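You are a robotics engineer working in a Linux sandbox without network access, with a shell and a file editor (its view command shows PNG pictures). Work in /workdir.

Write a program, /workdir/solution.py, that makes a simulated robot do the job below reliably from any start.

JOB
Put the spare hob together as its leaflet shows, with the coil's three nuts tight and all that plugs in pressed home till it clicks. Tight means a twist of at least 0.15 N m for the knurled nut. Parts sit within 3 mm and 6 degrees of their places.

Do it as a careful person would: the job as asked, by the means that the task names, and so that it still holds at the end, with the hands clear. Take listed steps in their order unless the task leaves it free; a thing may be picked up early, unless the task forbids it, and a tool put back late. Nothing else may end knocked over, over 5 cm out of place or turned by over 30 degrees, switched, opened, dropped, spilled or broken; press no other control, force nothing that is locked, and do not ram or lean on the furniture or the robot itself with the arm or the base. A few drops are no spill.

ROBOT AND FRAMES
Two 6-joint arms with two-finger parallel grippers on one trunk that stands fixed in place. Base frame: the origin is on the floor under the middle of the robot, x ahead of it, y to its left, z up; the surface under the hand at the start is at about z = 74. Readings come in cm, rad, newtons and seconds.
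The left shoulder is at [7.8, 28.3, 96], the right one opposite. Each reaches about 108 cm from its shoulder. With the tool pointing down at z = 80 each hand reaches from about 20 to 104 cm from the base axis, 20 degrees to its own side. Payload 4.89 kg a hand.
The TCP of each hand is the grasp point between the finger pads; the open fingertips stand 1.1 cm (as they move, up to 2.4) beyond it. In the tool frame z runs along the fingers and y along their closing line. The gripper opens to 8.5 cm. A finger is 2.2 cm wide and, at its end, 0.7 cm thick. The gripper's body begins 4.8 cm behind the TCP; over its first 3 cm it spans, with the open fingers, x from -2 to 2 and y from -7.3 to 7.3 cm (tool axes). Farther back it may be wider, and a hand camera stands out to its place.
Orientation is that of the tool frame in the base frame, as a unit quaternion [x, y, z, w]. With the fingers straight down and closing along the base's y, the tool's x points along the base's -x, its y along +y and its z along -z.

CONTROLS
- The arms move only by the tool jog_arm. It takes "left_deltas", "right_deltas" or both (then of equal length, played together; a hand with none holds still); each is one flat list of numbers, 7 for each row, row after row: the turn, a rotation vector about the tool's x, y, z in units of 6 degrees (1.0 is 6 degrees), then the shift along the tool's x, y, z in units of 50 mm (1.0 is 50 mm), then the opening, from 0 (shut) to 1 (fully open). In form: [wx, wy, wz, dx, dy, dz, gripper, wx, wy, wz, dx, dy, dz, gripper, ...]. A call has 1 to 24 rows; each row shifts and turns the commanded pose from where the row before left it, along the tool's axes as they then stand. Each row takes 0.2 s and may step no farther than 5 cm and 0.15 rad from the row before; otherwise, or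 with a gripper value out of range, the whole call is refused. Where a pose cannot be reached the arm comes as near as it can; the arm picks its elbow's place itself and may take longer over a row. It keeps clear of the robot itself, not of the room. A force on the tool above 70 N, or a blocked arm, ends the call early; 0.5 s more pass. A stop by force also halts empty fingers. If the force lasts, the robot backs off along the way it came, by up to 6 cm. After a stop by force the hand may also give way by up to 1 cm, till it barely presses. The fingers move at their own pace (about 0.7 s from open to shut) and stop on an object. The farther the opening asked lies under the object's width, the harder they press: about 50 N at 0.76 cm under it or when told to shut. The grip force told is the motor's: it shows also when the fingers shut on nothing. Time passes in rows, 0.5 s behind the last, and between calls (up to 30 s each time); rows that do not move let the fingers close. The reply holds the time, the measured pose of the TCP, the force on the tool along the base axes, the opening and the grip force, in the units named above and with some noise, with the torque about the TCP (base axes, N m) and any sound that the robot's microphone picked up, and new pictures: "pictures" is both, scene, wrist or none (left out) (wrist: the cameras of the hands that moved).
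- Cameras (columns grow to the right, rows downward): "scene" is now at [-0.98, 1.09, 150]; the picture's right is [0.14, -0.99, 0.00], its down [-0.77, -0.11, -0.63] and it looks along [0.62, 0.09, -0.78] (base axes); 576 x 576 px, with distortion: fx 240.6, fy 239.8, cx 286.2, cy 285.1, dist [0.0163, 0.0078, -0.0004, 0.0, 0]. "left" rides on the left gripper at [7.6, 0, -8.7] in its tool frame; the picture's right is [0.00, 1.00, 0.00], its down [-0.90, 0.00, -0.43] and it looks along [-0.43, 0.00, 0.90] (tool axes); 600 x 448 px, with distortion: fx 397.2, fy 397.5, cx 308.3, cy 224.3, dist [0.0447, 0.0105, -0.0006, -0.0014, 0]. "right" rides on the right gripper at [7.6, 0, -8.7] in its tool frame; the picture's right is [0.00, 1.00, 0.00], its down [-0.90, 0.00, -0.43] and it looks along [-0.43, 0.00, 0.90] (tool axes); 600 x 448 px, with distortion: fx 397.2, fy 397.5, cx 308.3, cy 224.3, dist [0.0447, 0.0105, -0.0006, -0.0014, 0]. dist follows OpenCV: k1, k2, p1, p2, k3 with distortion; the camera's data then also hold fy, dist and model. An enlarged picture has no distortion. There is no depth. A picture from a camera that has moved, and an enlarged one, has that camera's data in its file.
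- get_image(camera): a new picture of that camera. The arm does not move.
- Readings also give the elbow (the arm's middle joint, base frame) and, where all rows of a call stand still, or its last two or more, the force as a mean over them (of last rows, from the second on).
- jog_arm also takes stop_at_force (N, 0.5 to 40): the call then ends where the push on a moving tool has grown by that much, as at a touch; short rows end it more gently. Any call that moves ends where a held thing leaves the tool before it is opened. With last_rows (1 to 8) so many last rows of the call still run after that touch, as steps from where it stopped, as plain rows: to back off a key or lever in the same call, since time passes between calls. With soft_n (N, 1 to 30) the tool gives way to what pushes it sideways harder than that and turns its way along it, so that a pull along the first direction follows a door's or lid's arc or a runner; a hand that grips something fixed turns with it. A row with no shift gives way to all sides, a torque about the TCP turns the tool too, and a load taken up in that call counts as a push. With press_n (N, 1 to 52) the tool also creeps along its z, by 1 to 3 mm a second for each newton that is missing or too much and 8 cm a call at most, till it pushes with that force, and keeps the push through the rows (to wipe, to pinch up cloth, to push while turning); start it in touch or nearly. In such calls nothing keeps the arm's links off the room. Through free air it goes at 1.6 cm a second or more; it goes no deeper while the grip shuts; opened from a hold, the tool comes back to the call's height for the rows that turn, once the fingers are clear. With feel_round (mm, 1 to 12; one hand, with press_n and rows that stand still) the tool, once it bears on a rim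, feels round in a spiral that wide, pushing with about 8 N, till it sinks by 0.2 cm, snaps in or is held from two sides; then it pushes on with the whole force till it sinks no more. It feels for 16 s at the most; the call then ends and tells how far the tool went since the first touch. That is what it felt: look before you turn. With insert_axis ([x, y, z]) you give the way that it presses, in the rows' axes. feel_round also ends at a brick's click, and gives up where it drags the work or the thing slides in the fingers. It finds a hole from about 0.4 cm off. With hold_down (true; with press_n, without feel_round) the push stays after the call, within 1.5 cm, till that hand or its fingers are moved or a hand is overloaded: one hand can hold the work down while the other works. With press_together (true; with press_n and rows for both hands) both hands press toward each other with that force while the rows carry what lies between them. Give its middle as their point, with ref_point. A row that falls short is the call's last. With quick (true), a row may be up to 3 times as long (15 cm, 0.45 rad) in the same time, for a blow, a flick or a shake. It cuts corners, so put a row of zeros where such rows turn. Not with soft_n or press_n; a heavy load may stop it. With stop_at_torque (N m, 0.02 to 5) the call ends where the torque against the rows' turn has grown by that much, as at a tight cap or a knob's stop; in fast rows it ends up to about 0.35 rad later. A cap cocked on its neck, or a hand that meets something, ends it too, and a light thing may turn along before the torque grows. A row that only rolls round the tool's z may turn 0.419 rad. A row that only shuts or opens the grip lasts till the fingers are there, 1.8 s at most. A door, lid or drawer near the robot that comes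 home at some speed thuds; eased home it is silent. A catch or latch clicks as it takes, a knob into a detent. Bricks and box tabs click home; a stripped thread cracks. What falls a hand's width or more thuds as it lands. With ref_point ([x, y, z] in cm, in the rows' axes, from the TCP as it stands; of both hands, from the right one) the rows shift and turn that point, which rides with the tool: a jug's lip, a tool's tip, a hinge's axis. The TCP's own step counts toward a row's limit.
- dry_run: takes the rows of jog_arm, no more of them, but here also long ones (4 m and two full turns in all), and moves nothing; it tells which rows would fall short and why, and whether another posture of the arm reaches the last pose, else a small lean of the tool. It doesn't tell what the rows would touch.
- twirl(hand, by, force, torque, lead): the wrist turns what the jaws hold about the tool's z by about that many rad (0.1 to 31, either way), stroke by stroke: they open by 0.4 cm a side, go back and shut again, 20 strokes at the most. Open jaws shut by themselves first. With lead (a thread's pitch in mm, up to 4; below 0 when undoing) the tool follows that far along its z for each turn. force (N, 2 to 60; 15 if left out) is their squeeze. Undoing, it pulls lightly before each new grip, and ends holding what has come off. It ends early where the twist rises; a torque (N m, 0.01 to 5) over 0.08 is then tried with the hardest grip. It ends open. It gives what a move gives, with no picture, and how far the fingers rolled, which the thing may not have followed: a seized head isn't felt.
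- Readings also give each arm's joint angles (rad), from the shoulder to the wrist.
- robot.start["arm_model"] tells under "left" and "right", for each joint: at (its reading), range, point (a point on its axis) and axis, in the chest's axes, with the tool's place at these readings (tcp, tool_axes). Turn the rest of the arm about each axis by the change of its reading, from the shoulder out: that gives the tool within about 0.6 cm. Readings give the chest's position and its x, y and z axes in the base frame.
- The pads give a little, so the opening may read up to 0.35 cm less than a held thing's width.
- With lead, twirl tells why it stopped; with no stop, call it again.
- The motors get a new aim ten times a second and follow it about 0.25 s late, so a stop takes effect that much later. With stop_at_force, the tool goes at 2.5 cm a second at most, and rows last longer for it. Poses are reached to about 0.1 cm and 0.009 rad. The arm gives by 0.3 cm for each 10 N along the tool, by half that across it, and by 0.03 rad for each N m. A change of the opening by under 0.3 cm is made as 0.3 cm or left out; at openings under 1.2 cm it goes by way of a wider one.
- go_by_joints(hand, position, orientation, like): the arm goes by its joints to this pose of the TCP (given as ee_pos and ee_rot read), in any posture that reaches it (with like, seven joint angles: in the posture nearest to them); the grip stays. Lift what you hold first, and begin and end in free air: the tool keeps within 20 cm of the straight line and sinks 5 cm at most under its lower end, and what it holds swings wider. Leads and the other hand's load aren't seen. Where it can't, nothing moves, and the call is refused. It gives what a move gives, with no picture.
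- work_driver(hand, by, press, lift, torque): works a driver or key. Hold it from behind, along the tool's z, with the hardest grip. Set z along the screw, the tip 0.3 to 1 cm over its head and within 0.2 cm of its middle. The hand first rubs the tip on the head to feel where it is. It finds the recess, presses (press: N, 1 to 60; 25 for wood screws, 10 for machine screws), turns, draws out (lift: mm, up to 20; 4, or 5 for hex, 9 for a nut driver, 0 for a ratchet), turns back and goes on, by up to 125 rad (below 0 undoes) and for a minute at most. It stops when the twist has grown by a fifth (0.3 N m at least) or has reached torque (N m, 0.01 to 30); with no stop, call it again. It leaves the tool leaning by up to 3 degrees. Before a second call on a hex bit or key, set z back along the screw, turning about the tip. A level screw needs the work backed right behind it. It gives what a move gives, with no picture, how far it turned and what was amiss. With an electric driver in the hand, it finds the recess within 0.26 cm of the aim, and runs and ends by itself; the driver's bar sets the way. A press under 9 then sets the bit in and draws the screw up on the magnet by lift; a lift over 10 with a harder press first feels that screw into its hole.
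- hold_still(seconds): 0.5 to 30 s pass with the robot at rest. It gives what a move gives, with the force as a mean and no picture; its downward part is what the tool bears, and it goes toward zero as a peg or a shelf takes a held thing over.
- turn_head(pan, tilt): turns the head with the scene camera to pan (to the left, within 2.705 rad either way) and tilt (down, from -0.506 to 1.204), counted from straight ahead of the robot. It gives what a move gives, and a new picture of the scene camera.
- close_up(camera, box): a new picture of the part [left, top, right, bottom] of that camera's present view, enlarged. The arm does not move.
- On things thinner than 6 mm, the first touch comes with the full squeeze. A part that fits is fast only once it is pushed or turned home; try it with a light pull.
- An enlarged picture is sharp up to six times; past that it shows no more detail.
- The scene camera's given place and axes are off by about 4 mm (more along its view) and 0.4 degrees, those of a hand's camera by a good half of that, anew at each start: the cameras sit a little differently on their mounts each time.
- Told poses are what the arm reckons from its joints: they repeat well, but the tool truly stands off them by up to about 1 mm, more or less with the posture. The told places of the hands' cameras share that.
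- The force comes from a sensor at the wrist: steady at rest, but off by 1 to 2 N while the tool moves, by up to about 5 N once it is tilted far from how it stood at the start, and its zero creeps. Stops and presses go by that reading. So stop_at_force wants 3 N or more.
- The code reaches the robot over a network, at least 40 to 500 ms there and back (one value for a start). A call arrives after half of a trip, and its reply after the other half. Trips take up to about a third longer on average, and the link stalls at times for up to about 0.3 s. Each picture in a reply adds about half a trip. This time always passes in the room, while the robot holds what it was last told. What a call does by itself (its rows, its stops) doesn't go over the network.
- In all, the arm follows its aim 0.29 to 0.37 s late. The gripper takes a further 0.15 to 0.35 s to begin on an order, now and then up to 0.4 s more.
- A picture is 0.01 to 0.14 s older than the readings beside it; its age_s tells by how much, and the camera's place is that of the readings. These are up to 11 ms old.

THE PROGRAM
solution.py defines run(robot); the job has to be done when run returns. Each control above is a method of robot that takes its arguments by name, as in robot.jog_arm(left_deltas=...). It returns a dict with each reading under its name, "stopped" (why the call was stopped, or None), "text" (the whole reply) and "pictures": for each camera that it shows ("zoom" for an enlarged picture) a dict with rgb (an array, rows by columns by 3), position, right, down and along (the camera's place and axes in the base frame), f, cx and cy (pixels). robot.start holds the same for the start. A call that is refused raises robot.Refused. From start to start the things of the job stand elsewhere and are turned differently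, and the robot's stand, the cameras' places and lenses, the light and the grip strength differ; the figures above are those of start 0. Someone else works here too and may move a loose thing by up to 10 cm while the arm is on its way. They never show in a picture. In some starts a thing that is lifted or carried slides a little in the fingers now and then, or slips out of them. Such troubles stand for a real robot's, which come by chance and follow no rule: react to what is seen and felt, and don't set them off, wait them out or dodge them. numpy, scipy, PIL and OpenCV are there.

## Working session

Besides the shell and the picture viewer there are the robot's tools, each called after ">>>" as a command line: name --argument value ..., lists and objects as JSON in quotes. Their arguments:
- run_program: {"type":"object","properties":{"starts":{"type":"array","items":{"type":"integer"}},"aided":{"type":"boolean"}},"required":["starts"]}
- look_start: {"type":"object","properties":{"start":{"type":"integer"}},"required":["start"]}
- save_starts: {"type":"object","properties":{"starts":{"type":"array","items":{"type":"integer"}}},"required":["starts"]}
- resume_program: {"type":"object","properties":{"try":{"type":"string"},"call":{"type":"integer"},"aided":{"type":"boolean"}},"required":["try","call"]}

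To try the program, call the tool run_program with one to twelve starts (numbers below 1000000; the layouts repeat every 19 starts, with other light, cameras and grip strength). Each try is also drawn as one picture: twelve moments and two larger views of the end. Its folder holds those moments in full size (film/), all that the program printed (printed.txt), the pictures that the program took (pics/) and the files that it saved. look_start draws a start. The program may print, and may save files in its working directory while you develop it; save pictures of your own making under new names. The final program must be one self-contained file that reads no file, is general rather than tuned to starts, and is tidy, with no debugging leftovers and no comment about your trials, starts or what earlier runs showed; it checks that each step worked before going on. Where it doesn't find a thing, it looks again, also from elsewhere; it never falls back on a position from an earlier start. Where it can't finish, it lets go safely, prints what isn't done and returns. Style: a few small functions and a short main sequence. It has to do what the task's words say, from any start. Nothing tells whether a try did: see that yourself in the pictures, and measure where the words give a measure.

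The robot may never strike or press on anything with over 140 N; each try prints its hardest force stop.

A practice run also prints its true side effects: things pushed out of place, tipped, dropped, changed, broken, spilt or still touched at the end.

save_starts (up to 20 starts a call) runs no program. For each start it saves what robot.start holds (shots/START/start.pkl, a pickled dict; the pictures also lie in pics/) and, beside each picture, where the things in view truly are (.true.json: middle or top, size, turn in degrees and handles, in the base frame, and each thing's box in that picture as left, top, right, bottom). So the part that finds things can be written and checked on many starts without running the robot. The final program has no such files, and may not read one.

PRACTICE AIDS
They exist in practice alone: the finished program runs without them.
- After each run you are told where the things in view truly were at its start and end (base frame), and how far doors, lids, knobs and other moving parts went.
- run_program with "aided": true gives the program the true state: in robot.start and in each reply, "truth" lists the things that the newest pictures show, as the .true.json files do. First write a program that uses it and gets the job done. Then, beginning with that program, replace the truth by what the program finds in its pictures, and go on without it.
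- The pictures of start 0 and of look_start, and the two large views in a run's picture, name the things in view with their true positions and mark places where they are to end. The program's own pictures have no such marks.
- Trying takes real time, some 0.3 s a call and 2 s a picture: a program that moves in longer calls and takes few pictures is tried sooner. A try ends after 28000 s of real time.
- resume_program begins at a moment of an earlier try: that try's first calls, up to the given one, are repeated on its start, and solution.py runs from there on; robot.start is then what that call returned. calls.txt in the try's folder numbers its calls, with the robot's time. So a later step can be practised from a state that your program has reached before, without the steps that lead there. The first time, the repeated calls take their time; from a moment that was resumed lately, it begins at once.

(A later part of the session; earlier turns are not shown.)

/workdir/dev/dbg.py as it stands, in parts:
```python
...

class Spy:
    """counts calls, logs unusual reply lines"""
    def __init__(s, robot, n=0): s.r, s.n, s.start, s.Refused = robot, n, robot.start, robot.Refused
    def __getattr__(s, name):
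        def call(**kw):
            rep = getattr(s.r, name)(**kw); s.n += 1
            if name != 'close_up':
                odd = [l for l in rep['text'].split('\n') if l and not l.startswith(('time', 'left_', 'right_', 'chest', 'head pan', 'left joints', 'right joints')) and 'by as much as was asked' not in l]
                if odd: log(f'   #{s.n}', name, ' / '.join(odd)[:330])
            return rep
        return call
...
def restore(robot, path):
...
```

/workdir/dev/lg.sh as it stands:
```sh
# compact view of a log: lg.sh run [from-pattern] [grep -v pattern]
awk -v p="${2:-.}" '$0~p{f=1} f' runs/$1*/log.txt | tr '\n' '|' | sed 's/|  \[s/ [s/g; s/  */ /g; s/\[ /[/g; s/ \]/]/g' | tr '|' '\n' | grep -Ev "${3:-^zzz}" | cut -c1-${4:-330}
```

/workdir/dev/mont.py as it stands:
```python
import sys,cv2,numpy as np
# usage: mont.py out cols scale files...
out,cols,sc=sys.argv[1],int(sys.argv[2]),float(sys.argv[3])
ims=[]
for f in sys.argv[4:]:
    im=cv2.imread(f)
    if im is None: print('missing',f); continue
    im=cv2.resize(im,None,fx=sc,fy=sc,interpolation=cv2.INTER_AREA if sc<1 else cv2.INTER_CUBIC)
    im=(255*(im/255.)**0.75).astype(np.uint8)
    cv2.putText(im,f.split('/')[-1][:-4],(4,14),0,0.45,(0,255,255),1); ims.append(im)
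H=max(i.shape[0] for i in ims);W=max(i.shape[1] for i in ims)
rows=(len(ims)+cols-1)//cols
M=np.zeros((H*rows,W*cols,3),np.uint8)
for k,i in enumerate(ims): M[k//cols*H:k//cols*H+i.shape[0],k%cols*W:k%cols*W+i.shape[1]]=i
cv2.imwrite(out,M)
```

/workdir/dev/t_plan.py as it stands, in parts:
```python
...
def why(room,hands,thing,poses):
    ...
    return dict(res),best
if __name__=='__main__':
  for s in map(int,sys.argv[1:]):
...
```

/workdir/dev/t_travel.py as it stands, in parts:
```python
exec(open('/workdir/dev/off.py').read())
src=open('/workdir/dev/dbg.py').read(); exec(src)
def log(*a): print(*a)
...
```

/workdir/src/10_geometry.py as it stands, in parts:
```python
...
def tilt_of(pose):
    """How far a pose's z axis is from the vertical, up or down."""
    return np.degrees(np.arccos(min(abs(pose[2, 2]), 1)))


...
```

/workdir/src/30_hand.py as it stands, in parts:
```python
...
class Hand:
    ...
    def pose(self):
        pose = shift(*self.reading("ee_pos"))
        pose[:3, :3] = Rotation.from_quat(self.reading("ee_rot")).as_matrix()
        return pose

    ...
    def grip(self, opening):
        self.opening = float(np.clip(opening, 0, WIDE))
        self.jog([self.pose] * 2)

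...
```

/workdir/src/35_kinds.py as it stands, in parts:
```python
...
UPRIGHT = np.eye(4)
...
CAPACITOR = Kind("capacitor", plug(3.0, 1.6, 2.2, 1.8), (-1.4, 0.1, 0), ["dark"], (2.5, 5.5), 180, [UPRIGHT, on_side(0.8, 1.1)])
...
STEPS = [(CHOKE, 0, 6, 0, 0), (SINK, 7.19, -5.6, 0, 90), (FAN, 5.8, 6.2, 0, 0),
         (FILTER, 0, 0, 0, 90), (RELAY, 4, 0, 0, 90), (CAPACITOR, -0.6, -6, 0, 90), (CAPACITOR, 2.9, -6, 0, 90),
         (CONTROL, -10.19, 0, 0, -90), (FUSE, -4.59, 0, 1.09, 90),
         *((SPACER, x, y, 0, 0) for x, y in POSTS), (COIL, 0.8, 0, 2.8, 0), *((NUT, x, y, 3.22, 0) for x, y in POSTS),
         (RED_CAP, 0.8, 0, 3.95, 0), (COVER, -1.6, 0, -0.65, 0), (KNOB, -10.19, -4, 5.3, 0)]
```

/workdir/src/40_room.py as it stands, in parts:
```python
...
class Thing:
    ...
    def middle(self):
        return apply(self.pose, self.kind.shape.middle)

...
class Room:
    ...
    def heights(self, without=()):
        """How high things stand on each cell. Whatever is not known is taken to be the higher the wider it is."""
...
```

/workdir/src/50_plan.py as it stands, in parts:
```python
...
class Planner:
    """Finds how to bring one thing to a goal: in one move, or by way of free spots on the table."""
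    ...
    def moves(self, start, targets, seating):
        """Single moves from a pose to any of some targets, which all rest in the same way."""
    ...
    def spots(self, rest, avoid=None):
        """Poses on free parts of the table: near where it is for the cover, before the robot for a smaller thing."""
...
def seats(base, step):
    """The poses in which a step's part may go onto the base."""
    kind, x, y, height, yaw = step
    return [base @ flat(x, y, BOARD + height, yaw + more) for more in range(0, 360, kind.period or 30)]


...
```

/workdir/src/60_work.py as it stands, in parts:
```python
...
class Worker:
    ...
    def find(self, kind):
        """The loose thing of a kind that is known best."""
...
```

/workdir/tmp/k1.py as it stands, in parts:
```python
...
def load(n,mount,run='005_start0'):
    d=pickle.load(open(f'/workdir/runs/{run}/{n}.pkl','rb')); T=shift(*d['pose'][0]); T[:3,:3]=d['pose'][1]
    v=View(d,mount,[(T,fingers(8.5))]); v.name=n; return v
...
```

>>> run_program --starts '[20,22,23,24,25,26,27,28]'

```text
start 20: the program ran to its end; ended at 870 s after 584 calls; force stops 0; side effects: none; picture: runs/018_start20/film.png
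truly, at the start (base frame, cm): fan middle [87.2, -20.9, 74.7], turned 0.0 degrees; heat sink middle [77.4, -15.5, 75.2], turned 72.0 degrees; copper choke middle [67.3, 15.2, 74.7], turned -35.0 degrees; copper coil middle [99.5, -8.6, 74.9], turned -92.0 degrees; white spacer middle [60.6, -2.5, 75.4], turned -32.0 degrees; white spacer middle [77.0, -6.7, 75.4], turned 137.0 degrees; white spacer middle [81.9, -8.5, 75.4], turned -12.0 degrees; glass-topped cover middle [94.5, 38.3, 77.7], turned 2.0 degrees; black capacitor middle [68.9, -32.3, 74.8], turned -123.0 degrees; black capacitor middle [86.4, -10.2, 74.8], turned 162.0 degrees; blue relay middle [68.1, -22.0, 74.9], turned -160.0 degrees; yellow filter middle [81.1, -25.3, 74.6], turned 168.0 degrees; fuse middle [75.8, 47.8, 75.2], turned -90.0 degrees; control board middle [68.3, 3.7, 75.2], turned -88.0 degrees; knurled nut middle [74.7, -25.5, 74.7], turned -105.0 degrees; knurled nut middle [65.6, -14.6, 74.7], turned -96.0 degrees
truly, at the end (base frame, cm): fan middle [87.5, 19.5, 75.8], turned 0.0 degrees; heat sink middle [88.9, 7.7, 76.3], turned -90.0 degrees; copper choke middle [81.7, 19.3, 75.8], turned -10.0 degrees; copper coil middle [99.5, -8.6, 74.9], turned -92.0 degrees; white spacer middle [89.9, 13.4, 76.5], turned -50.0 degrees; white spacer middle [77.8, 5.8, 76.5], turned 138.0 degrees; white spacer middle [77.9, 20.8, 76.5], turned -12.0 degrees; glass-topped cover middle [94.5, 38.3, 77.7], turned 2.0 degrees; black capacitor middle [84.6, 7.3, 76.2], turned -90.0 degrees; black capacitor middle [81.1, 7.3, 76.2], turned 90.0 degrees; blue relay middle [85.7, 13.3, 76.1], turned -90.0 degrees; yellow filter middle [81.7, 13.3, 76.0], turned 90.0 degrees; fuse middle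 [77.1, 13.3, 76.6], turned -90.0 degrees; control board middle [71.5, 13.3, 78.6], turned -90.0 degrees; knurled nut middle [74.7, -25.5, 74.7], turned -105.0 degrees; knurled nut middle [65.6, -14.6, 74.7], turned -96.0 degrees
the hand does not hold the choke
something slipped out of the left hand
GAVE UP 12 the hands cannot get the coil to its place

start 22: the program ran to its end; ended at 2274 s after 961 calls; force stops 0; side effects: none; picture: runs/018_start22/film.png
truly, at the start (base frame, cm): fan middle [84.8, 6.7, 74.7], turned -75.0 degrees; heat sink middle [61.1, -7.3, 75.2], turned 145.0 degrees; copper choke middle [67.7, -34.8, 74.7], turned -7.0 degrees; copper coil middle [75.8, -12.2, 74.9], turned -96.0 degrees; white spacer middle [57.0, -15.0, 75.4], turned -111.0 degrees; white spacer middle [50.7, 1.2, 75.4], turned 125.0 degrees; white spacer middle [50.7, 17.0, 75.4], turned -53.0 degrees; glass-topped cover middle [73.3, 36.2, 77.7], turned 91.0 degrees; black capacitor middle [89.6, -17.7, 74.8], turned -41.0 degrees; black capacitor middle [55.7, -25.5, 74.8], turned -159.0 degrees; blue relay middle [41.3, -37.4, 74.9], turned -121.0 degrees; yellow filter middle [46.9, -19.7, 74.6], turned 41.0 degrees; control board middle [62.8, 54.7, 75.2], turned 157.0 degrees; knurled nut middle [52.9, -12.5, 74.7], turned 143.0 degrees; knurled nut middle [60.5, -23.8, 74.7], turned -148.0 degrees; knurled nut middle [78.2, -35.6, 74.7], turned 170.0 degrees
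truly, at the end (base frame, cm): fan middle [73.8, 19.5, 75.8], turned -87.0 degrees; heat sink middle [75.8, 7.7, 76.3], turned -87.0 degrees; copper coil middle [70.2, 13.0, 78.7], turned -87.0 degrees; white spacer middle [76.7, 13.3, 76.5], turned 125.0 degrees; white spacer middle [64.8, 5.3, 76.5], turned -47.0 degrees; glass-topped cover middle [66.8, 13.0, 78.6], turned -88.0 degrees; black capacitor middle [71.6, 7.1, 76.2], turned -88.0 degrees; hob knob middle [50.6, -5.5, 74.9], turned -71.0 degrees; red fibre washer middle [55.0, -45.7, 74.4], turned -90.0 degrees; red fibre washer middle [55.0, -40.2, 74.4], turned -90.0 degrees; mill drawer middle [58.2, -53.2, 75.9], turned -90.0 degrees; small thumb nut middle [61.0, -45.7, 74.7], turned -90.0 degrees; small thumb nut middle [61.0, -40.2, 74.7], turned -90.0 degrees
something slipped out of the left hand
the cover is not where it was
the cover does not go on
the cover does not go on
the base is not where it was
GAVE UP 17 the cover is nowhere to be seen

start 23: the program ran to its end; ended at 1960 s after 941 calls; force stops 0; side effects: none; picture: runs/018_start23/film.png
truly, at the start (base frame, cm): fan middle [73.0, -9.9, 74.7], turned 122.0 degrees; heat sink middle [80.1, -33.3, 75.2], turned 68.0 degrees; copper choke middle [62.5, -7.3, 74.7], turned 111.0 degrees; copper coil middle [88.5, -7.8, 74.9], turned -95.0 degrees; white spacer middle [59.2, 10.3, 75.4], turned 168.0 degrees; white spacer middle [75.3, -1.4, 75.4], turned 132.0 degrees; white spacer middle [62.4, -26.3, 75.4], turned 34.0 degrees; glass-topped cover middle [78.9, 43.3, 77.7], turned -175.0 degrees; black capacitor middle [84.0, -21.3, 74.8], turned 158.0 degrees; black capacitor middle [67.2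, -20.2, 74.8], turned -18.0 degrees; blue relay middle [66.2, -12.6, 74.9], turned -95.0 degrees; yellow filter middle [48.1, -24.9, 74.6], turned -92.0 degrees; fuse middle [65.8, 47.8, 75.2], turned -90.0 degrees; control board middle [47.9, 34.7, 75.2], turned 164.0 degrees; knurled nut middle [54.2, 17.5, 74.7], turned 46.0 degrees; knurled nut middle [54.1, -13.7, 74.7], turned -108.0 degrees
truly, at the end (base frame, cm): copper coil middle [80.5, 13.0, 78.7], turned -94.0 degrees; white spacer middle [87.0, 12.6, 76.5], turned 173.0 degrees; white spacer middle [74.4, 5.9, 76.5], turned 117.0 degrees; glass-topped cover middle [77.2, 13.3, 78.6], turned -94.0 degrees; fuse middle [74.2, 13.6, 76.5], turned 86.0 degrees; hob knob middle [56.8, -36.8, 74.9], turned 72.0 degrees
the choke is not where it was
there is no free way for the left hand
there is no free way for the left hand
there is no free way for the left hand
there is no free way for the left hand
the cover does not sit right
GAVE UP 17 the cover is nowhere to be seen

start 24: the program ran to its end; ended at 530 s after 321 calls; force stops 1, the hardest at 70 N; side effects: none; picture: runs/018_start24/film.png
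truly, at the start (base frame, cm): fan middle [91.2, -29.5, 74.7], turned 104.0 degrees; heat sink middle [40.9, -26.5, 75.2], turned 94.0 degrees; copper choke middle [62.8, -19.3, 74.7], turned 110.0 degrees; copper coil middle [78.3, -8.6, 74.9], turned -93.0 degrees; white spacer middle [70.5, -27.4, 75.4], turned -69.0 degrees; white spacer middle [43.3, -12.3, 75.4], turned 62.0 degrees; white spacer middle [50.1, 6.4, 75.4], turned 91.0 degrees; glass-topped cover middle [72.9, 44.6, 77.7], turned -91.0 degrees; black capacitor middle [65.2, -3.8, 74.8], turned 13.0 degrees; black capacitor middle [69.0, -34.4, 74.8], turned -75.0 degrees; blue relay middle [51.9, 2.2, 74.9], turned -36.0 degrees; yellow filter middle [59.9, -12.1, 74.6], turned 141.0 degrees; control board middle [41.1, 17.5, 75.2], turned -57.0 degrees; knurled nut middle [66.4, 28.2, 74.7], turned 16.0 degrees; knurled nut middle [82.1, 23.3, 74.7], turned -105.0 degrees; knurled nut middle [83.5, 8.0, 74.7], turned -31.0 degrees
truly, at the end (base frame, cm): fan middle [74.4, 19.6, 75.8], turned 90.0 degrees; heat sink middle [75.9, 7.8, 76.3], turned 91.0 degrees; copper choke middle [68.6, 19.4, 75.8], turned 49.0 degrees; copper coil middle [78.3, -8.6, 74.9], turned -93.0 degrees; white spacer middle [70.5, -27.4, 75.4], turned -69.0 degrees; white spacer middle [43.3, -12.3, 75.4], turned 62.0 degrees; white spacer middle [50.1, 6.4, 75.4], turned 91.0 degrees; glass-topped cover middle [72.9, 44.6, 77.7], turned -91.0 degrees; black capacitor middle [65.2, -3.8, 74.8], turned 13.0 degrees; black capacitor middle [69.0, -34.4, 74.8], turned -75.0 degrees; blue relay middle [72.7, 13.4, 76.0], turned -91.0 degrees; yellow filter middle [68.6, 13.4, 76.0], turned 90.0 degrees; control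 board middle [41.1, 17.5, 75.2], turned -57.0 degrees; knurled nut middle [66.4, 28.2, 74.7], turned 16.0 degrees; knurled nut middle [82.1, 23.3, 74.7], turned -105.0 degrees; knurled nut middle [83.5, 8.0, 74.7], turned -31.0 degrees
GAVE UP 5 the hands cannot get the capacitor to its place

start 25: the program ran to its end; ended at 413 s after 369 calls; force stops 0; side effects: none; picture: runs/018_start25/film.png
truly, at the start (base frame, cm): fan middle [73.7, -19.7, 74.7], turned -148.0 degrees; heat sink middle [65.6, -28.8, 75.2], turned -7.0 degrees; copper choke middle [53.5, 18.2, 74.7], turned -96.0 degrees; copper coil middle [88.5, -12.2, 74.9], turned -91.0 degrees; white spacer middle [76.4, -10.0, 75.4], turned 12.0 degrees; white spacer middle [46.4, -32.8, 75.4], turned 82.0 degrees; white spacer middle [65.8, 0.2, 75.4], turned 130.0 degrees; glass-topped cover middle [82.6, 43.6, 77.7], turned -106.0 degrees; black capacitor middle [55.4, -11.1, 74.8], turned 142.0 degrees; black capacitor middle [53.5, -0.7, 74.8], turned -10.0 degrees; blue relay middle [59.3, -2.9, 74.9], turned -38.0 degrees; yellow filter middle [73.7, -35.1, 74.6], turned -112.0 degrees; fuse middle [65.8, 47.8, 75.2], turned -90.0 degrees; control board middle [59.6, 43.5, 75.2], turned 60.0 degrees; knurled nut middle [57.5, 9.9, 74.7], turned -118.0 degrees; knurled nut middle [84.6, -23.9, 74.7], turned -171.0 degrees
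truly, at the end (base frame, cm): fan middle [84.5, 19.4, 75.8], turned 180.0 degrees; heat sink middle [85.8, 7.6, 76.3], turned 90.0 degrees; copper choke middle [78.7, 19.2, 75.8], turned 171.0 degrees; copper coil middle [88.5, -12.2, 74.9], turned -91.0 degrees; white spacer middle [76.4, -10.0, 75.4], turned 12.0 degrees; white spacer middle [46.4, -32.8, 75.4], turned 82.0 degrees; white spacer middle [65.8, 0.2, 75.4], turned 130.0 degrees; glass-topped cover middle [82.6, 43.6, 77.7], turned -106.0 degrees; black capacitor middle [55.4, -11.1, 74.8], turned 142.0 degrees; black capacitor middle [53.5, -0.7, 74.8], turned -10.0 degrees; blue relay middle [59.3, -2.9, 74.9], turned -38.0 degrees; yellow filter middle [73.7, -35.1, 74.6], turned -112.0 degrees; fuse middle [65.8, 47.8, 75.2], turned -90.0 degrees; control board middle [59.6, 43.5, 75.2], turned 60.0 degrees; knurled nut middle [57.5, 9.9, 74.7], turned -118.0 degrees; knurled nut middle [84.6, -23.9, 74.7], turned -171.0 degrees
something slipped out of the left hand
GAVE UP 2 the fan is nowhere to be seen

start 26: the program ran to its end; ended at 299 s after 240 calls; force stops 0; side effects: none; picture: runs/018_start26/film.png
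truly, at the start (base frame, cm): fan middle [65.4, -5.9, 74.7], turned -148.0 degrees; heat sink middle [53.4, -15.6, 75.2], turned 71.0 degrees; copper choke middle [60.7, -25.1, 74.7], turned -59.0 degrees; copper coil middle [89.9, -7.2, 74.9], turned -89.0 degrees; white spacer middle [77.8, -22.2, 75.4], turned 151.0 degrees; white spacer middle [55.3, -4.3, 75.4], turned 50.0 degrees; white spacer middle [94.9, -23.2, 75.4], turned 33.0 degrees; glass-topped cover middle [83.0, 39.5, 77.7], turned -90.0 degrees; black capacitor middle [68.5, -26.9, 74.8], turned -39.0 degrees; black capacitor middle [88.9, -31.1, 74.8], turned -3.0 degrees; blue relay middle [57.9, 19.9, 74.9], turned 157.0 degrees; yellow filter middle [87.7, -24.1, 74.6], turned 143.0 degrees; fuse middle [65.8, 47.8, 75.2], turned -90.0 degrees; control board middle [76.0, 54.7, 75.2], turned 164.0 degrees; knurled nut middle [68.1, 27.0, 74.7], turned 102.0 degrees; knurled nut middle [78.5, -16.7, 74.7], turned 50.0 degrees
truly, at the end (base frame, cm): fan middle [84.4, 19.5, 75.8], turned -180.0 degrees; heat sink middle [85.8, 7.7, 76.3], turned 90.0 degrees; copper choke middle [78.7, 19.3, 75.8], turned -52.0 degrees; copper coil middle [89.9, -7.2, 74.9], turned -89.0 degrees; white spacer middle [77.8, -22.2, 75.4], turned 151.0 degrees; white spacer middle [55.3, -4.3, 75.4], turned 50.0 degrees; white spacer middle [94.9, -23.2, 75.4], turned 33.0 degrees; glass-topped cover middle [83.0, 39.5, 77.7], turned -90.0 degrees; black capacitor middle [68.5, -26.9, 74.8], turned -39.0 degrees; black capacitor middle [88.9, -31.1, 74.8], turned -3.0 degrees; blue relay middle [57.9, 19.9, 74.9], turned 157.0 degrees; yellow filter middle [95.2, -18.0, 74.6], turned 144.0 degrees;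 fuse middle [65.8, 47.8, 75.2], turned -90.0 degrees; control board middle [76.0, 54.7, 75.2], turned 164.0 degrees; knurled nut middle [68.1, 27.0, 74.7], turned 102.0 degrees; knurled nut middle [78.5, -16.7, 74.7], turned 50.0 degrees
the hand does not hold the filter
GAVE UP 3 the hands cannot get the filter to its place

start 27: the program ran to its end; ended at 2231 s after 1015 calls; force stops 0; side effects: none; picture: runs/018_start27/film.png
truly, at the start (base frame, cm): fan middle [89.5, -19.8, 74.7], turned 165.0 degrees; heat sink middle [50.7, 10.0, 75.2], turned -155.0 degrees; copper choke middle [58.6, 15.7, 74.7], turned -173.0 degrees; copper coil middle [80.1, -2.2, 74.9], turned -73.0 degrees; white spacer middle [62.6, -15.0, 75.4], turned -116.0 degrees; white spacer middle [58.5, 2.1, 75.4], turned 169.0 degrees; glass-topped cover middle [90.5, 51.8, 77.7], turned 2.0 degrees; black capacitor middle [55.7, -3.3, 74.8], turned 81.0 degrees; black capacitor middle [57.6, -12.0, 74.8], turned -3.0 degrees; blue relay middle [60.1, 29.6, 74.9], turned -9.0 degrees; yellow filter middle [68.3, -25.0, 74.6], turned 142.0 degrees; control board middle [68.4, 41.5, 75.2], turned -5.0 degrees; knurled nut middle [96.9, 12.4, 74.7], turned -98.0 degrees; knurled nut middle [81.5, -24.4, 74.7], turned 5.0 degrees; red heat sensor middle [57.0, 11.3, 74.5], turned -64.0 degrees; hob knob middle [50.5, 1.5, 74.9], turned 3.0 degrees
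truly, at the end (base frame, cm): fan middle [89.2, 29.1, 75.8], turned -180.0 degrees; heat sink middle [90.6, 17.3, 76.3], turned 90.0 degrees; copper choke middle [83.5, 28.8, 75.8], turned -165.0 degrees; copper coil middle [85.3, 22.9, 78.7], turned -90.0 degrees; white spacer middle [91.7, 22.8, 76.5], turned 178.0 degrees; glass-topped cover middle [89.9, 49.9, 77.7], turned 60.0 degrees; black capacitor middle [86.3, 16.9, 76.2], turned 90.0 degrees; blue relay middle [87.5, 22.9, 76.0], turned -90.0 degrees; control board middle [73.2, 23.0, 78.6], turned -91.0 degrees; knurled nut middle [79.6, 15.4, 79.0], turned -116.0 degrees; red heat sensor middle [84.3, 22.9, 79.6], turned -79.0 degrees; hob knob middle [50.5, 1.5, 74.9], turned 3.0 degrees
something slipped out of the left hand
the cover is not where it was
the cover does not go on
the cover does not go on
the base is not where it was
the base is not where it was
the base is not where it was
GAVE UP 17 the cover would not go to its place

start 28: the program ran to its end; ended at 829 s after 593 calls; force stops 0; side effects: none; picture: runs/018_start28/film.png
truly, at the start (base frame, cm): fan middle [97.5, -27.7, 74.7], turned 119.0 degrees; heat sink middle [55.5, -29.7, 75.2], turned -176.0 degrees; copper choke middle [67.9, 31.4, 74.7], turned 65.0 degrees; copper coil middle [93.8, -9.4, 74.9], turned -89.0 degrees; white spacer middle [75.5, -24.5, 75.4], turned -37.0 degrees; white spacer middle [67.1, -17.1, 75.4], turned -114.0 degrees; white spacer middle [64.4, -23.5, 75.4], turned 136.0 degrees; glass-topped cover middle [88.1, 42.8, 77.7], turned -73.0 degrees; black capacitor middle [83.8, -22.9, 74.8], turned 133.0 degrees; black capacitor middle [80.7, -29.3, 74.8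], turned -62.0 degrees; blue relay middle [100.0, 4.4, 74.9], turned 156.0 degrees; yellow filter middle [55.4, -5.0, 74.6], turned 158.0 degrees; fuse middle [70.8, 47.8, 75.2], turned -90.0 degrees; control board middle [57.0, 35.2, 75.2], turned -107.0 degrees; knurled nut middle [74.7, -18.9, 74.7], turned -39.0 degrees; knurled nut middle [71.1, -25.9, 74.7], turned -79.0 degrees
truly, at the end (base frame, cm): fan middle [87.2, 19.6, 75.8], turned 90.0 degrees; heat sink middle [88.6, 7.8, 76.3], turned 90.0 degrees; copper choke middle [81.4, 19.4, 75.8], turned 63.0 degrees; copper coil middle [93.8, -9.4, 74.9], turned -89.0 degrees; white spacer middle [75.5, -24.5, 75.4], turned -37.0 degrees; white spacer middle [67.1, -17.1, 75.4], turned -114.0 degrees; white spacer middle [64.4, -23.5, 75.4], turned 136.0 degrees; glass-topped cover middle [89.9, 36.1, 77.7], turned -105.0 degrees; black capacitor middle [84.3, 7.4, 76.2], turned 90.0 degrees; black capacitor middle [80.9, 7.4, 76.2], turned -90.0 degrees; blue relay middle [85.4, 13.4, 76.0], turned 89.0 degrees; yellow filter middle [81.4, 13.4, 76.0], turned 91.0 degrees; fuse middle [76.8, 13.6, 76.8], turned 90.0 degrees; control board middle [71.2, 13.4, 78.6], turned -90.0 degrees; knurled nut middle [74.7, -18.9, 74.7], turned -39.0 degrees; knurled nut middle [71.1, -25.9, 74.7], turned -79.0 degrees
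the fuse does not sit right
GAVE UP 8 the fuse is nowhere to be seen
```

```bash
cd /workdir
for s in 22 23 27; do echo "#### $s"; bash dev/lg.sh 018_start$s "state 17" "^real|^holes|^gripped|^grip " 150 | head -32; done
```

```text
#### 22
== state 17 at call 686
MOVE left cover 2 0.60 [82. 40. 80.65] [66.97 13.16]
sight cover 0.83 [0.03 -0.09] 0.02 [s117]
 #696 jog_arm stopped in row 7 (left hand): the held thing left the tool; the commanded pose is now the measured one
TROUBLE something slipped out of the left hand [74.39 27.15 87.85] [s119] [s120] [s121]
MOVE left cover 2 0.60 [79.3 38.99 80.65] [66.97 13.16]
sight cover 0.32 [1.18 1.11] -0.07 [s122]
TROUBLE the cover is not where it was [74.37 29.33 87.43] [s123] [s124]
MOVE left cover 2 0.60 [74.43 43.11 80.65] [66.97 13.16]
sight cover 0.82 [-0. 0.08] 0.15 [s125]
held 0.86 0.36 [0.03 -0.05 0.17] [0.54 -0.4 0.12] [s127]
base 0.75 [-0.04 -0.06 0.03] [0.08 0.04 -0.05] [s128]
aim [0.02 -0.02] [-0.23 0.03 -0.04]
lowered 0.36 [-0.1, -1.3, -2.4] True
depth [-0. 0.01 0.36] [0.33, -0.55, -0.02]
 #739 jog_arm the left tool went since the first touch: [-0.1, 0.31, 0.01]
felt [-0.07 0.33 0.37]
lowered 0.37 [-0.4, -1.4, -5.3] True
depth [-0.02 -0.02 0.3] [0.08, -0.42, 0.18]
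held 0.82 0.27 [0.11 -0.06 0.08] [0.31 0.4 -0.31] [s129]
base 0.45 [-0.1 -0.07 0.01] [1.3 -0.34 1.81] [s130]
aim [-0.01 0.02] [0.11 0.13 -0.]
lowered 1.49 [0.0, -0.1, -3.9] True
depth [0.07 0.06 1.3] [0.04, -0.06, 0.04]
 #753 jog_arm the left tool went since the first touch: [0.09, -0.04, -0.03]
felt [0.16 -0.03 1.27]
lowered 1.24 [-0.1, 0.4, -0.9] True
depth [-0.02 0.11 1.24] [0.05, -0.23, 0.05]
held 0.91 0.39 [0.05 0.02 -0.2] [0.02 0.92 0.34] [s131]
base 0.78 [-0.04 -0.22 -0.] [0.11 -0.07 1.89] [s132]
aim [-0.04 0.03] [0. 0.08 0.04]
lowered 0.47 [-0.3, -0.5, -4.3] True
#### 23
== state 17 at call 725
MOVE right cover 1 0.60 [84. -22. 80.65] [84. -22.]
sight cover 0.90 [0. -0.04] 0.27 [s130]
put 0.48 [0.0, 0.9, -2.7]
MOVE left cover 2 0.60 [84. -22. 80.65] [77.15 13.22]
sight cover 0.76 [0.13 -0.17] -0.63 [s132]
held 0.67 0.57 [-0.14 -0.12 0.32] [0.65 0.24 0.34] [s134]
base 0.79 [0.12 0.22 -0.07] [0.53 -0.5 -0.1] [s135]
TROUBLE there is no free way for the left hand [74.85 12.43 91.69]
put 0.28 [-0.4, 0.4, -3.3]
MOVE left cover 2 0.60 [83.99 -22.21 80.65] [77.26 13.4]
sight cover 0.90 [0.23 0.28] -0.08 [s136]
held 0.73 0.55 [0.19 0.02 -0.1] [0.69 -0.66 0.68] [s138]
base 0.72 [-0.17 -0.05 -0.01] [-0.11 -0.22 0.26] [s139]
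TROUBLE there is no free way for the left hand [75.35 12.56 91.65]
put 0.46 [-0.3, 0.7, -2.7]
MOVE left cover 1 0.60 [84.34 -21.86 80.65] [84. -22.]
sight cover 0.69 [-0.06 0.02] 0.33 [s140]
put 0.38 [-0.2, 0.9, -0.8]
MOVE left cover 2 0.60 [84. -22. 80.65] [77.08 13.34]
sight cover 0.77 [0.01 0.01] -0.17 [s142]
held 0.69 0.51 [-0.16 -0.1 0.26] [0.5 0.36 0.25] [s144]
base 0.79 [0.17 0.1 -0.03] [0.49 -0.43 -0.3] [s145]
TROUBLE there is no free way for the left hand [75.09 12.45 91.93]
put 0.31 [-0.8, 0.8, -1.4]
MOVE left cover 2 0.60 [84. -21.99 80.65] [77.25 13.42]
sight cover 0.88 [0.23 0.28] -0.03 [s146]
held 0.73 0.43 [0.13 0.02 0.23] [0.1 -0.57 0.49] [s148]
base 0.76 [-0.19 -0.04 0.01] [0.13 -0.35 0.21] [s149]
TROUBLE there is no free way for the left hand [75.31 12.61 92.04]
put 0.20 [0.0, -0.2, -3.8]
MOVE left cover 1 0.60 [84.35 -21.73 80.65] [84. -22.]
#### 27
== state 17 at call 724
MOVE left cover 0 0 [90.45 51.81 80.65] [90.55 49.41]
sight cover 0.44 [-0. 0.17] 0.64 [s128]
TROUBLE the cover is not where it was [90.01 62.98 86.45] [s129]
MOVE left cover 0 0 [90.34 51.88 80.65] [90.44 49.48]
sight cover 0.88 [0.07 -0.05] 0.12 [s130]
MOVE left cover 0 0.60 [90.53 49.58 80.65] [90. 50.]
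sight cover 0.77 [-0.08 0.45] 0.19 [s131]
MOVE left cover 2 0.60 [90.21 49.93 80.65] [81.89 23.25]
sight cover 0.74 [0. 0.51] -0.28 [s132]
held 0.77 0.44 [-0.1 0.01 0.27] [-0.72 -0.04 0.16] [s134]
base 0.74 [-0.02 -0.08 0.04] [0.44 0.47 -0.6] [s135]
aim [-0.03 0.03] [-0.04 0.03 -0.09]
lowered 0.46 [-1.2, -0.6, -4.2] True
depth [0.02 0.01 0.41] [0.12, -0.3, 0.33]
 #770 jog_arm the left tool went since the first touch: [0.26, -0.13, -0.04]
felt [0.26 -0.13 0.39]
lowered 0.38 [-7.1, 1.2, -1.2] True
depth [0.02 -0.01 0.38] [-0.09, -0.38, 0.21]
held 0.78 0.21 [-0.05 0.02 0.05] [-0.4 -0.44 -0.] [s136]
base 0.73 [0.15 -0.09 0.05] [0.51 0.46 0.14] [s137]
aim [-0.04 -0.02] [0.01 -0.14 0.01]
lowered 0.41 [-1.2, -1.5, -5.3] True
depth [0.11 -0. 0.39] [-0.11, -0.02, 0.1]
 #785 jog_arm the left tool went since the first touch: [0.09, -0.01, -0.01] / stopped in row 2 (left hand): it sank and bears again, or is held from 
felt [0.14 -0.02 0.38]
lowered 0.38 [-3.4, 1.9, -1.5] True
depth [-0.01 0.01 0.38] [-0.05, -0.49, 0.1]
held 0.76 0.22 [0. 0.07 0.07] [-0.61 -0.12 -0.02] [s138]
base 0.73 [0.04 0.07 0.05] [0.39 0.51 -0.22] [s139]
aim [0. -0.03] [-0.28 0.18 -0.09]
lowered 0.44 [-3.3, 0.5, -2.8] True
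```

```bash
cd /workdir && bash dev/lg.sh 018_start23 "state 17" "^real|^holes|^gripped|^grip " 150 | tail -14;  python3 - <<'EOF'
import cv2,glob
for s in (23,22):
    im=cv2.imread(f'/workdir/runs/018_start{s}/film.png'); print(im.shape)
print(sorted(glob.glob('/workdir/runs/018_start23/film/*'))[-3:])
EOF
ls runs/018_start23/*.jpg | tail -7 | xargs -n1 basename | tr '\n' ' '; python3 dev/mont.py tmp/a.png 3 0.7 $(ls runs/018_start23/*.jpg | tail -6)
```

```text
held 0.74 0.30 [-0.1 -0.06 0.2] [-0.03 0.24 -0.11] [s154]
base 0.75 [0.18 -0.02 -0.06] [0.22 -0.41 -0.21] [s155]
aim [0.01 -0.05] [0.08 -0.19 0.03]
lowered 0.31 [-0.7, 2.0, -4.9] True
depth [-0.03 0.03 0.29] [-0.2, -0.54, -0.06]
 #868 jog_arm the left tool went since the first touch: [0.13, -0.74, -0.1]
felt [0.07 -0.72 0.18]
lowered 0.19 [-3.7, 1.3, -3.1] True
depth [0.01 0.06 0.19] [-0.17, -0.43, -0.08]
seated True 0.19
base 0.57 [0.13 -0.1 0.43] [0.16 -0.05 -1.1] [s156]
review 0.35 [0.14 -0.07] 0.02 [s157]
TROUBLE the cover does not sit right [88.21 12.18 87.34] [s158] [s159] [s160]
GAVE UP 17 the cover is nowhere to be seen
(1000, 1280, 3)
(1000, 1280, 3)
['/workdir/runs/018_start23/film/09_1259s.png', '/workdir/runs/018_start23/film/10_1652s.png', '/workdir/runs/018_start23/film/11_1960s.png']
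s154_held.jpg s155_base.jpg s156_base.jpg s157_review.jpg s158_round.jpg s159_round.jpg s160_round.jpg 
```

View /workdir/tmp/a.png

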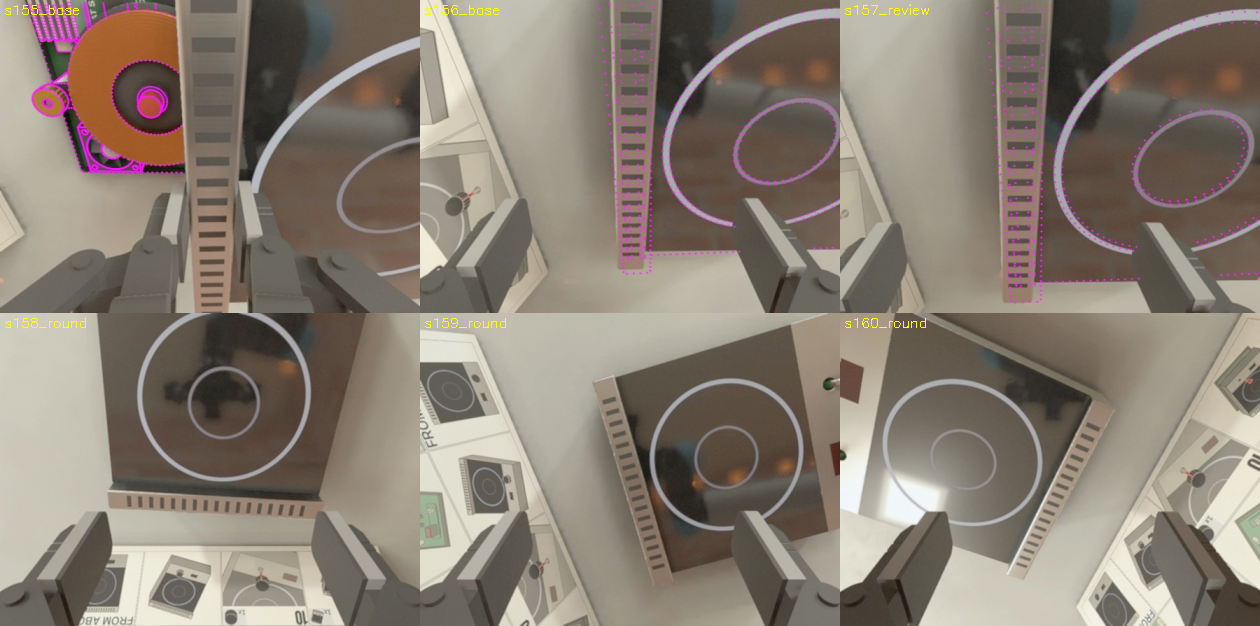

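```bash
cd /workdir && python3 - <<'EOF'
import cv2,json
im=cv2.imread('runs/018_start23/film.png'); cv2.imwrite('tmp/a.png',im[480:])
d=json.load(open('shots/4/pics/000_scene.true.json'))
d=d if isinstance(d,list) else d
print(type(d), [k for k in d] if isinstance(d,dict) else [t for t in d if 'cover' in json.dumps(t)])
EOF
```

```text
<class 'dict'> ['time_s', 'things']
```

View /workdir/tmp/a.png

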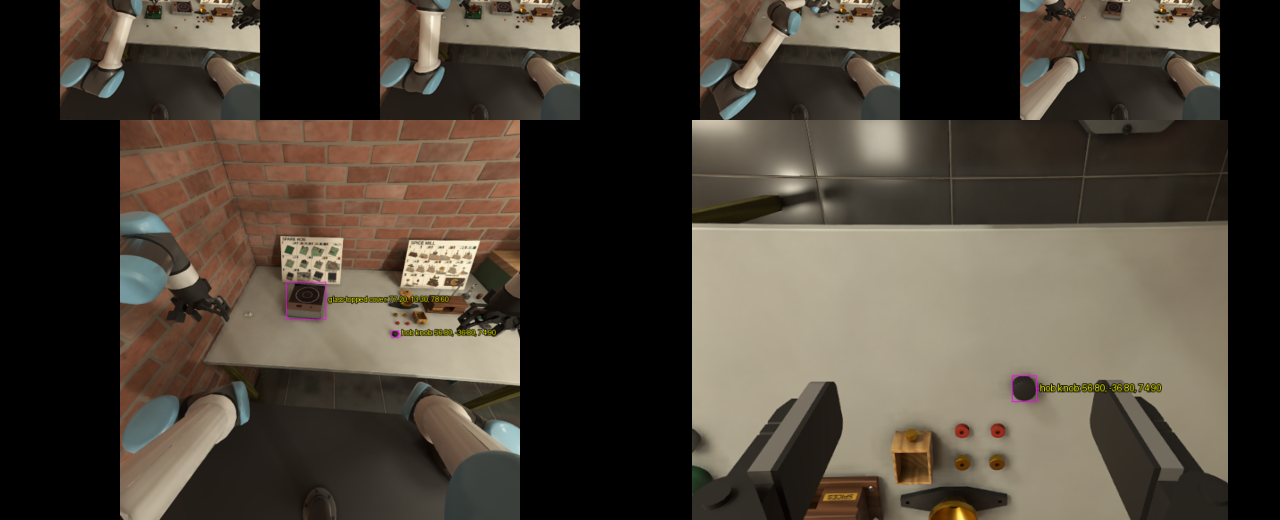

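```bash
cd /workdir && X="^real|^holes|^grip |^aim|^room|^calib"; echo "## 20"; bash dev/lg.sh 018_start20 . "$X" 170 | grep -B4 -A3 "TROUBLE" | head -24; echo "## 24"; bash dev/lg.sh 018_start24 . "$X" 250 | grep -B5 -A2 -i "70 N\|backed\|force on the tool [^c]" | head -12;  echo "## 25"; bash dev/lg.sh 018_start25 "state 2" "$X" 170; echo "## 26"; bash dev/lg.sh 018_start26 "state 3" "^real" 170; echo "## 28"; bash dev/lg.sh 018_start28 "state 8" "^real" 170; echo "## 27"; bash dev/lg.sh 018_start27 . "$X" 170 | grep -B4 -A2 "slipped" | head -12
```

```text
## 20
sight base 0.86 [0.06 0.02] 0.02 [s005]
== state 0 at call 159
MOVE left choke 2 0.35 [58. 8. 74.85] [81.37 19.38]
sight choke 0.90 [0.02 0.01] 2.84 [s006]
TROUBLE the hand does not hold the choke [58.01 8.01 76.64] [s007]
MOVE left choke 2 0.35 [64. 10.04 74.85] [81.37 19.38]
sight choke 0.91 [0.1 -0.06] -14.88 [s008]
gripped 0.89 [0.01 0.04] -3.67 [s009]
--
MOVE left relay 2 0.60 [68.11 -22.02 74.9] [85.75 13.52]
sight relay 0.90 [0.12 0.01] -0.76 [s039]
gripped 0.84 [0.19 0.12] 0.15 [s040]
 #324 jog_arm stopped in row 5 (left hand): the held thing left the tool; the commanded pose is now the measured one
TROUBLE something slipped out of the left hand [70.54 -17.59 80.75] [s041]
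MOVE left relay 2 0.60 [68.66 -22.32 74.9] [85.75 13.52]
sight relay 0.93 [0.13 0.05] -0.01 [s042]
gripped 0.77 [0.11 0.06] 0.31 [s043]
## 24
base 0.74 [0.09 -0.15 -0.05] [-0.37 0.21 0.05] [s033]
lowered 0.57 [-0.5, 0.6, 0.9] True
pushed 12 78.83 False
pushed 24 78.83 False
pushed 38 78.80 False
 #315 jog_arm heard: snap / stops so far: 1, the hardest at 70 N / stopped in row 7 (left hand): the force on the tool passed its limit at 70 N (the readings are from after the stop); the commanded pose is now the measured one
pushed 50 78.13 True
depth [0.1 -0.02 -0.13] [-0.12, 0.09, 0.03]
seated True -0.13
 #316 jog_arm stops so far: 1, the hardest at 70 N
 #317 jog_arm stops so far: 1, the hardest at 70 N
 #318 jog_arm stops so far: 1, the hardest at 70 N
## 25
== state 2 at call 231
MOVE left fan 1 0.60 [73.56 -19.79 74.75] [48. 8.]
sight fan 0.94 [0.1 0.07] 0.13 [s015]
gripped 0.90 [-0.05 -0.02] -0.09 [s016]
put 0.39 [0.0, 0.2, 0.6]
MOVE left fan 2 0.60 [48. 8. 74.75] [84.35 19.36]
sight fan 0.95 [-0.06 -0.05] 0.10 [s017]
gripped 0.91 [-0.04 0.02] 0.23 [s018]
 #254 jog_arm stopped in row 19 (left hand): the held thing left the tool; the commanded pose is now the measured one
TROUBLE something slipped out of the left hand [84.38 19.22 80.68] [s019] [s020] [s021]
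GAVE UP 2 the fan is nowhere to be seen
## 26
== state 3 at call 218
MOVE right filter 1 0.35 [87.66 -24.25 74.6] [48. 18.]
sight filter 0.94 [0.07 0.22] -0.25 [s019]
holes filter 1.70 0.37 [0.03 17.23 5.55]
MOVE right filter 1 0.60 [87.73 -24.03 74.6] [47.4 -0.6]
sight filter 0.93 [0.13 -0.22] 0.11 [s020]
holes filter 0.00 0.46 [-0.15 -15.72 -6.45]
grip 0.04 1.81 2.60 0.10
TROUBLE the hand does not hold the filter [87.86 -24.33 77.03] [s021]
MOVE right filter 1 0.35 [95.2 -18.1 74.6] [48. 18.]
sight filter 0.90 [0.1 -0.04] 0.17 [s022]
holes filter 1.70 0.48 [-0.2 7.97 15.53]
GAVE UP 3 the hands cannot get the filter to its place
## 28
== state 8 at call 445
MOVE left cover 0 0.60 [87.98 42.91 80.65] [90. 36.]
sight cover 0.80 [0.1 -0.12] 0.18 [s065]
grip -0.02 2.20 2.25 33.30
MOVE left fuse in its cradle 2 0.35 [70.73 47.96 74.76] [76.92 13.48]
sight fuse in its cradle 0.80 [0.05 0.04] 0.02 [s066]
grip 0.03 0.64 0.64 42.70
gripped 0.68 [-0.02 0.05] 4.51 [s067]
held 0.76 0.17 [0.11 0.04 0.07] [0.24 1.42 -0.03] [s068]
base 0.72 [-0.19 -0.13 0.02] [-0.09 0.3 -0.09] [s069]
aim [0.03 0.04] [-0.13 -0.03 0.23]
lowered 0.37 [3.3, 0.1, -1.3] True
pushed 12 79.20 False
pushed 24 78.97 False
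pushed 38 78.85 False
eased -0.22 [-0.5, 0.1, 13.0]
eased -0.21 [1.8, -0.2, 4.3]
pushed 50 78.64 False
depth [0.1 0.02 -0.26] [-0.29, -0.02, 0.28]
seated False -0.26
base 0.73 [-0.03 0.06 0.01] [0.15 0.41 -0.17] [s070]
review 0.81 [0. -0.04] 0.42 [s071]
base 0.78 [-0.01 0.13 -0.] [0.03 0.47 0.09] [s072]
tips 0.37
pushed 12 79.61 False
pushed 24 79.60 False
pushed 38 79.59 False
eased -0.02 [2.7, -1.8, 15.7]
eased 0.00 [4.3, -1.6, 5.8]
pushed 50 79.59 False
TROUBLE the fuse does not sit right [76.63 13.48 83.91] [s073] [s074] [s075]
GAVE UP 8 the fuse is nowhere to be seen
## 27
MOVE left control board 2 0.60 [56. 24. 77.4] [73.39 23.14]
sight control board 0.84 [0.02 0.01] -0.22 [s055]
gripped 0.81 [-0.02 0.01] -0.20 [s056]
 #417 jog_arm stopped in row 10 (left hand): the held thing left the tool; the commanded pose is now the measured one
TROUBLE something slipped out of the left hand [67.56 25.43 83.29] [s057] [s058] [s059]
MOVE left control board 2 0.60 [65.16 23. 77.4] [73.39 23.14]
sight control board 0.81 [0.01 -0.06] -0.04 [s060]
```

```bash
cd /workdir && R=runs/018_start28; python3 dev/mont.py tmp/a.png 3 0.7 $R/s066_sight.jpg $R/s067_gripped.jpg $R/s068_held.jpg $R/s069_base.jpg $R/s071_review.jpg runs/016_start2/$(ls runs/016_start2 | grep review.jpg | sed -n 9p); grep -n "fuse" -A12 runs/016_start2/log.txt | grep -E "held|aim|lowered|base" | tail -6
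```

```text
14-aim [ 0.05 -0.03] [0.17 0.15 0.2 ]
15-lowered 0.10 [-0.4, 0.0, -0.1] False
215-held 0.72 [-0.06  0.02 -0.06] [0.27 1.07 0.41]
217-base 0.76 [0.02 0.11 0.01] [-0.09  0.22  0.05]
219-aim [0.01 0.04] [-0.31 -0.02  0.01]
220-lowered 0.34 [0.6, -1.2, -0.9] True
```

View /workdir/tmp/a.png

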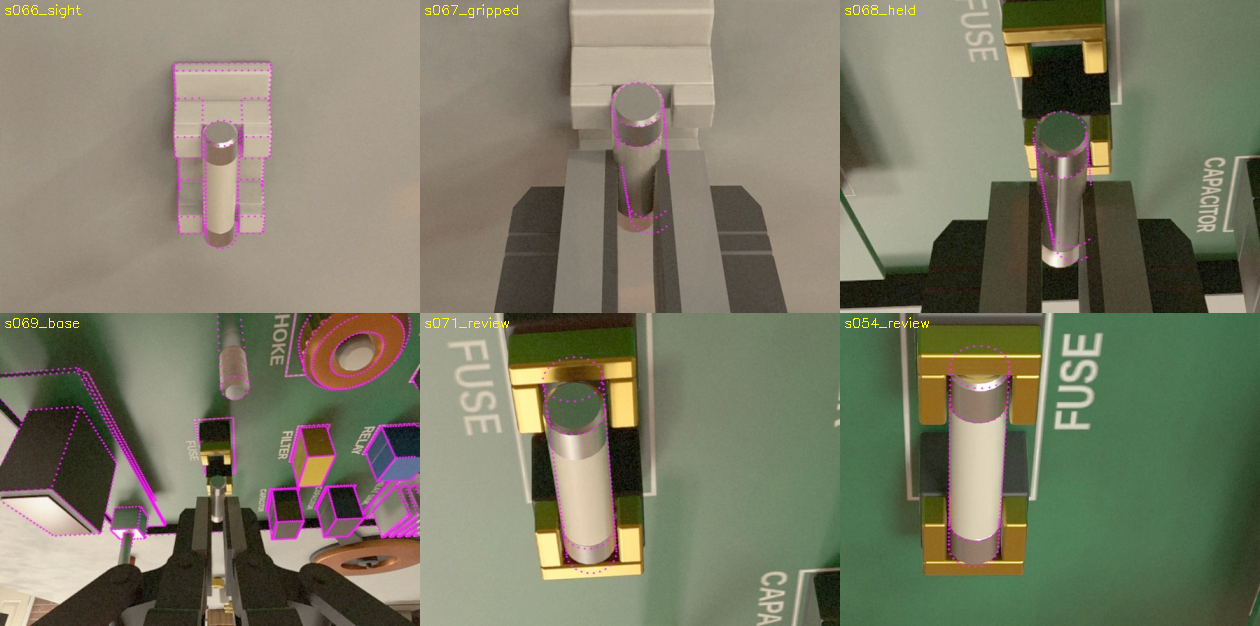

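```bash
cd /workdir
cat > dev/st.py <<'EOF'
# offline: loadstate(run, step) -> Worker with a dummy robot
exec(open('/workdir/dev/t_plan.py').read().split("if __name__")[0])
_src=open('/workdir/dev/dbg.py').read()
exec(_src[_src.index('class Spy'):])
class _R:
    start={}; Refused=Exception
def loadstate(run,step): return restore(_R(),glob.glob(f'/workdir/runs/{run}*/state_{step}.pkl')[0])
def told(m): return f"{m.hand.side[0].upper()}{['D','>','='][m.use]}{m.thing.kind.name[:5]} play{m.play} ({m.target[0,3]:.0f},{m.target[1,3]:.0f},up{m.target[2,2]:.0f}) tilt {tilt_of(m.thing.pose@m.grip):.0f}/{tilt_of(m.target@m.grip):.0f}"
EOF
cat > /tmp/t.py <<'EOF'
exec(open('/workdir/dev/st.py').read())
w=loadstate('018_start24',5); goals=seats(w.base.pose,STEPS[5])
for t in w.room.things:
    if t.kind is CAPACITOR: print(t.middle,t.score,t.pose[2,2],why(w.room,w.hands,t,[t.pose]),why(w.room,w.hands,t,goals))
print([(t.kind.name,*t.middle[:2].round().tolist()) for t in w.room.things if t.seat is None])
t=w.find(CAPACITOR); P=Planner(w.room,w.hands,t); sp=P.spots(UPRIGHT); print([p[:2,3] for p in sp[::8]], len(list(P.moves(t.pose,sp,False))), [len(list(P.moves(p,goals,True))) for p in sp[:8]])
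EOF
python3 /tmp/t.py
```

```text
[ 68.974 -34.404  74.8  ] 0.8606616245966784 2.220446049250313e-16 ({'reach': 20}, None) ({'ok': 36, 'hand': 12, 'roll': 4, 'reach': 8, 'ball': 4}, (np.int64(8), np.float64(-1.37), [1.2, -1.5, -1.0], [65.0, 5.8, 78.0]))
[110.429  -9.011  74.8  ] 0.6014050034018245 2.2204460492503128e-16 ({'reach': 20}, None) ({'ok': 36, 'hand': 12, 'roll': 4, 'reach': 8, 'ball': 4}, (np.int64(8), np.float64(-1.37), [1.2, -1.5, -1.0], [65.0, 5.8, 78.0]))Traceback (most recent call last):
  File "/tmp/t.py", line 4, in <module>
    if t.kind is CAPACITOR: print(t.middle,t.score,t.pose[2,2],why(w.room,w.hands,t,[t.pose]),why(w.room,w.hands,t,goals))
                                                               ~~~^^^^^^^^^^^^^^^^^^^^^^^^^^^
  File "<string>", line 17, in why
TypeError: 'NoneType' object is not subscriptable
```

```bash
cd /workdir && grep "^room" runs/018_start24/log.txt | tr -d "'(" | sed 's/\.0,/,/g' | cut -c1-700; cat > /tmp/t.py <<'EOF'
exec(open('/workdir/dev/st.py').read())
w=loadstate('018_start24',5); goals=seats(w.base.pose,STEPS[5])
t=w.find(CAPACITOR); P=Planner(w.room,w.hands,t); sp=P.spots(UPRIGHT); print([p[:2,3] for p in sp[::8]], len(list(P.moves(t.pose,sp,False))), [len(list(P.moves(p,goals,True))) for p in sp[:8]])
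print(why(w.room,w.hands[::-1],t,[t.pose]), w.room.front, w.room.wall)
H=w.room.heights()-74; im=np.uint8(np.clip(np.sqrt(H)*70,0,255)); im=cv2.applyColorMap(im,cv2.COLORMAP_TURBO)[::-1,::-1][60:520,130:820]
cv2.imwrite('tmp/a.png',im)
EOF
python3 /tmp/t.py
```

```text
room [knob, 50, -25, 0.8), spacer, 43, -12, 0.88), heat sink, 41, -27, 0.85), choke, 63, -19, 0.86), filter, 60, -12, 0.81), capacitor, 69, -34, 0.86), spacer, 70, -27, 0.92), fan, 91, -30, 0.88), coil, 78, -9, 0.8), nut, 83, 8, 0.87), capacitor, 110, -9, 0.6), control board, 104, 5, 0.62), base, 67, 13, 0.79), relay, 52, 2, 0.87), capacitor, 65, -4, 0.75), spacer, 50, 6, 0.91), red cap, 41, -5, 0.94), control board, 41, 18, 0.78), nut, 82, 23, 0.89), nut, 66, 28, 0.86), fuse in its cradle, 56, 48, 0.76), cover, 73, 44, 0.78)]
[array([52., -6.]), array([42.,  4.]), array([48., 32.])] 0 [20, 18, 18, 20, 20, 18, 18, 20]
({'reach': 2, 'hand': 10, 'ball': 8}, (np.int64(7), np.float64(-0.93), [0.0, 3.4, 1.8], [69.4, -37.8, 75.4])) 25.0 58.89999999999999
```

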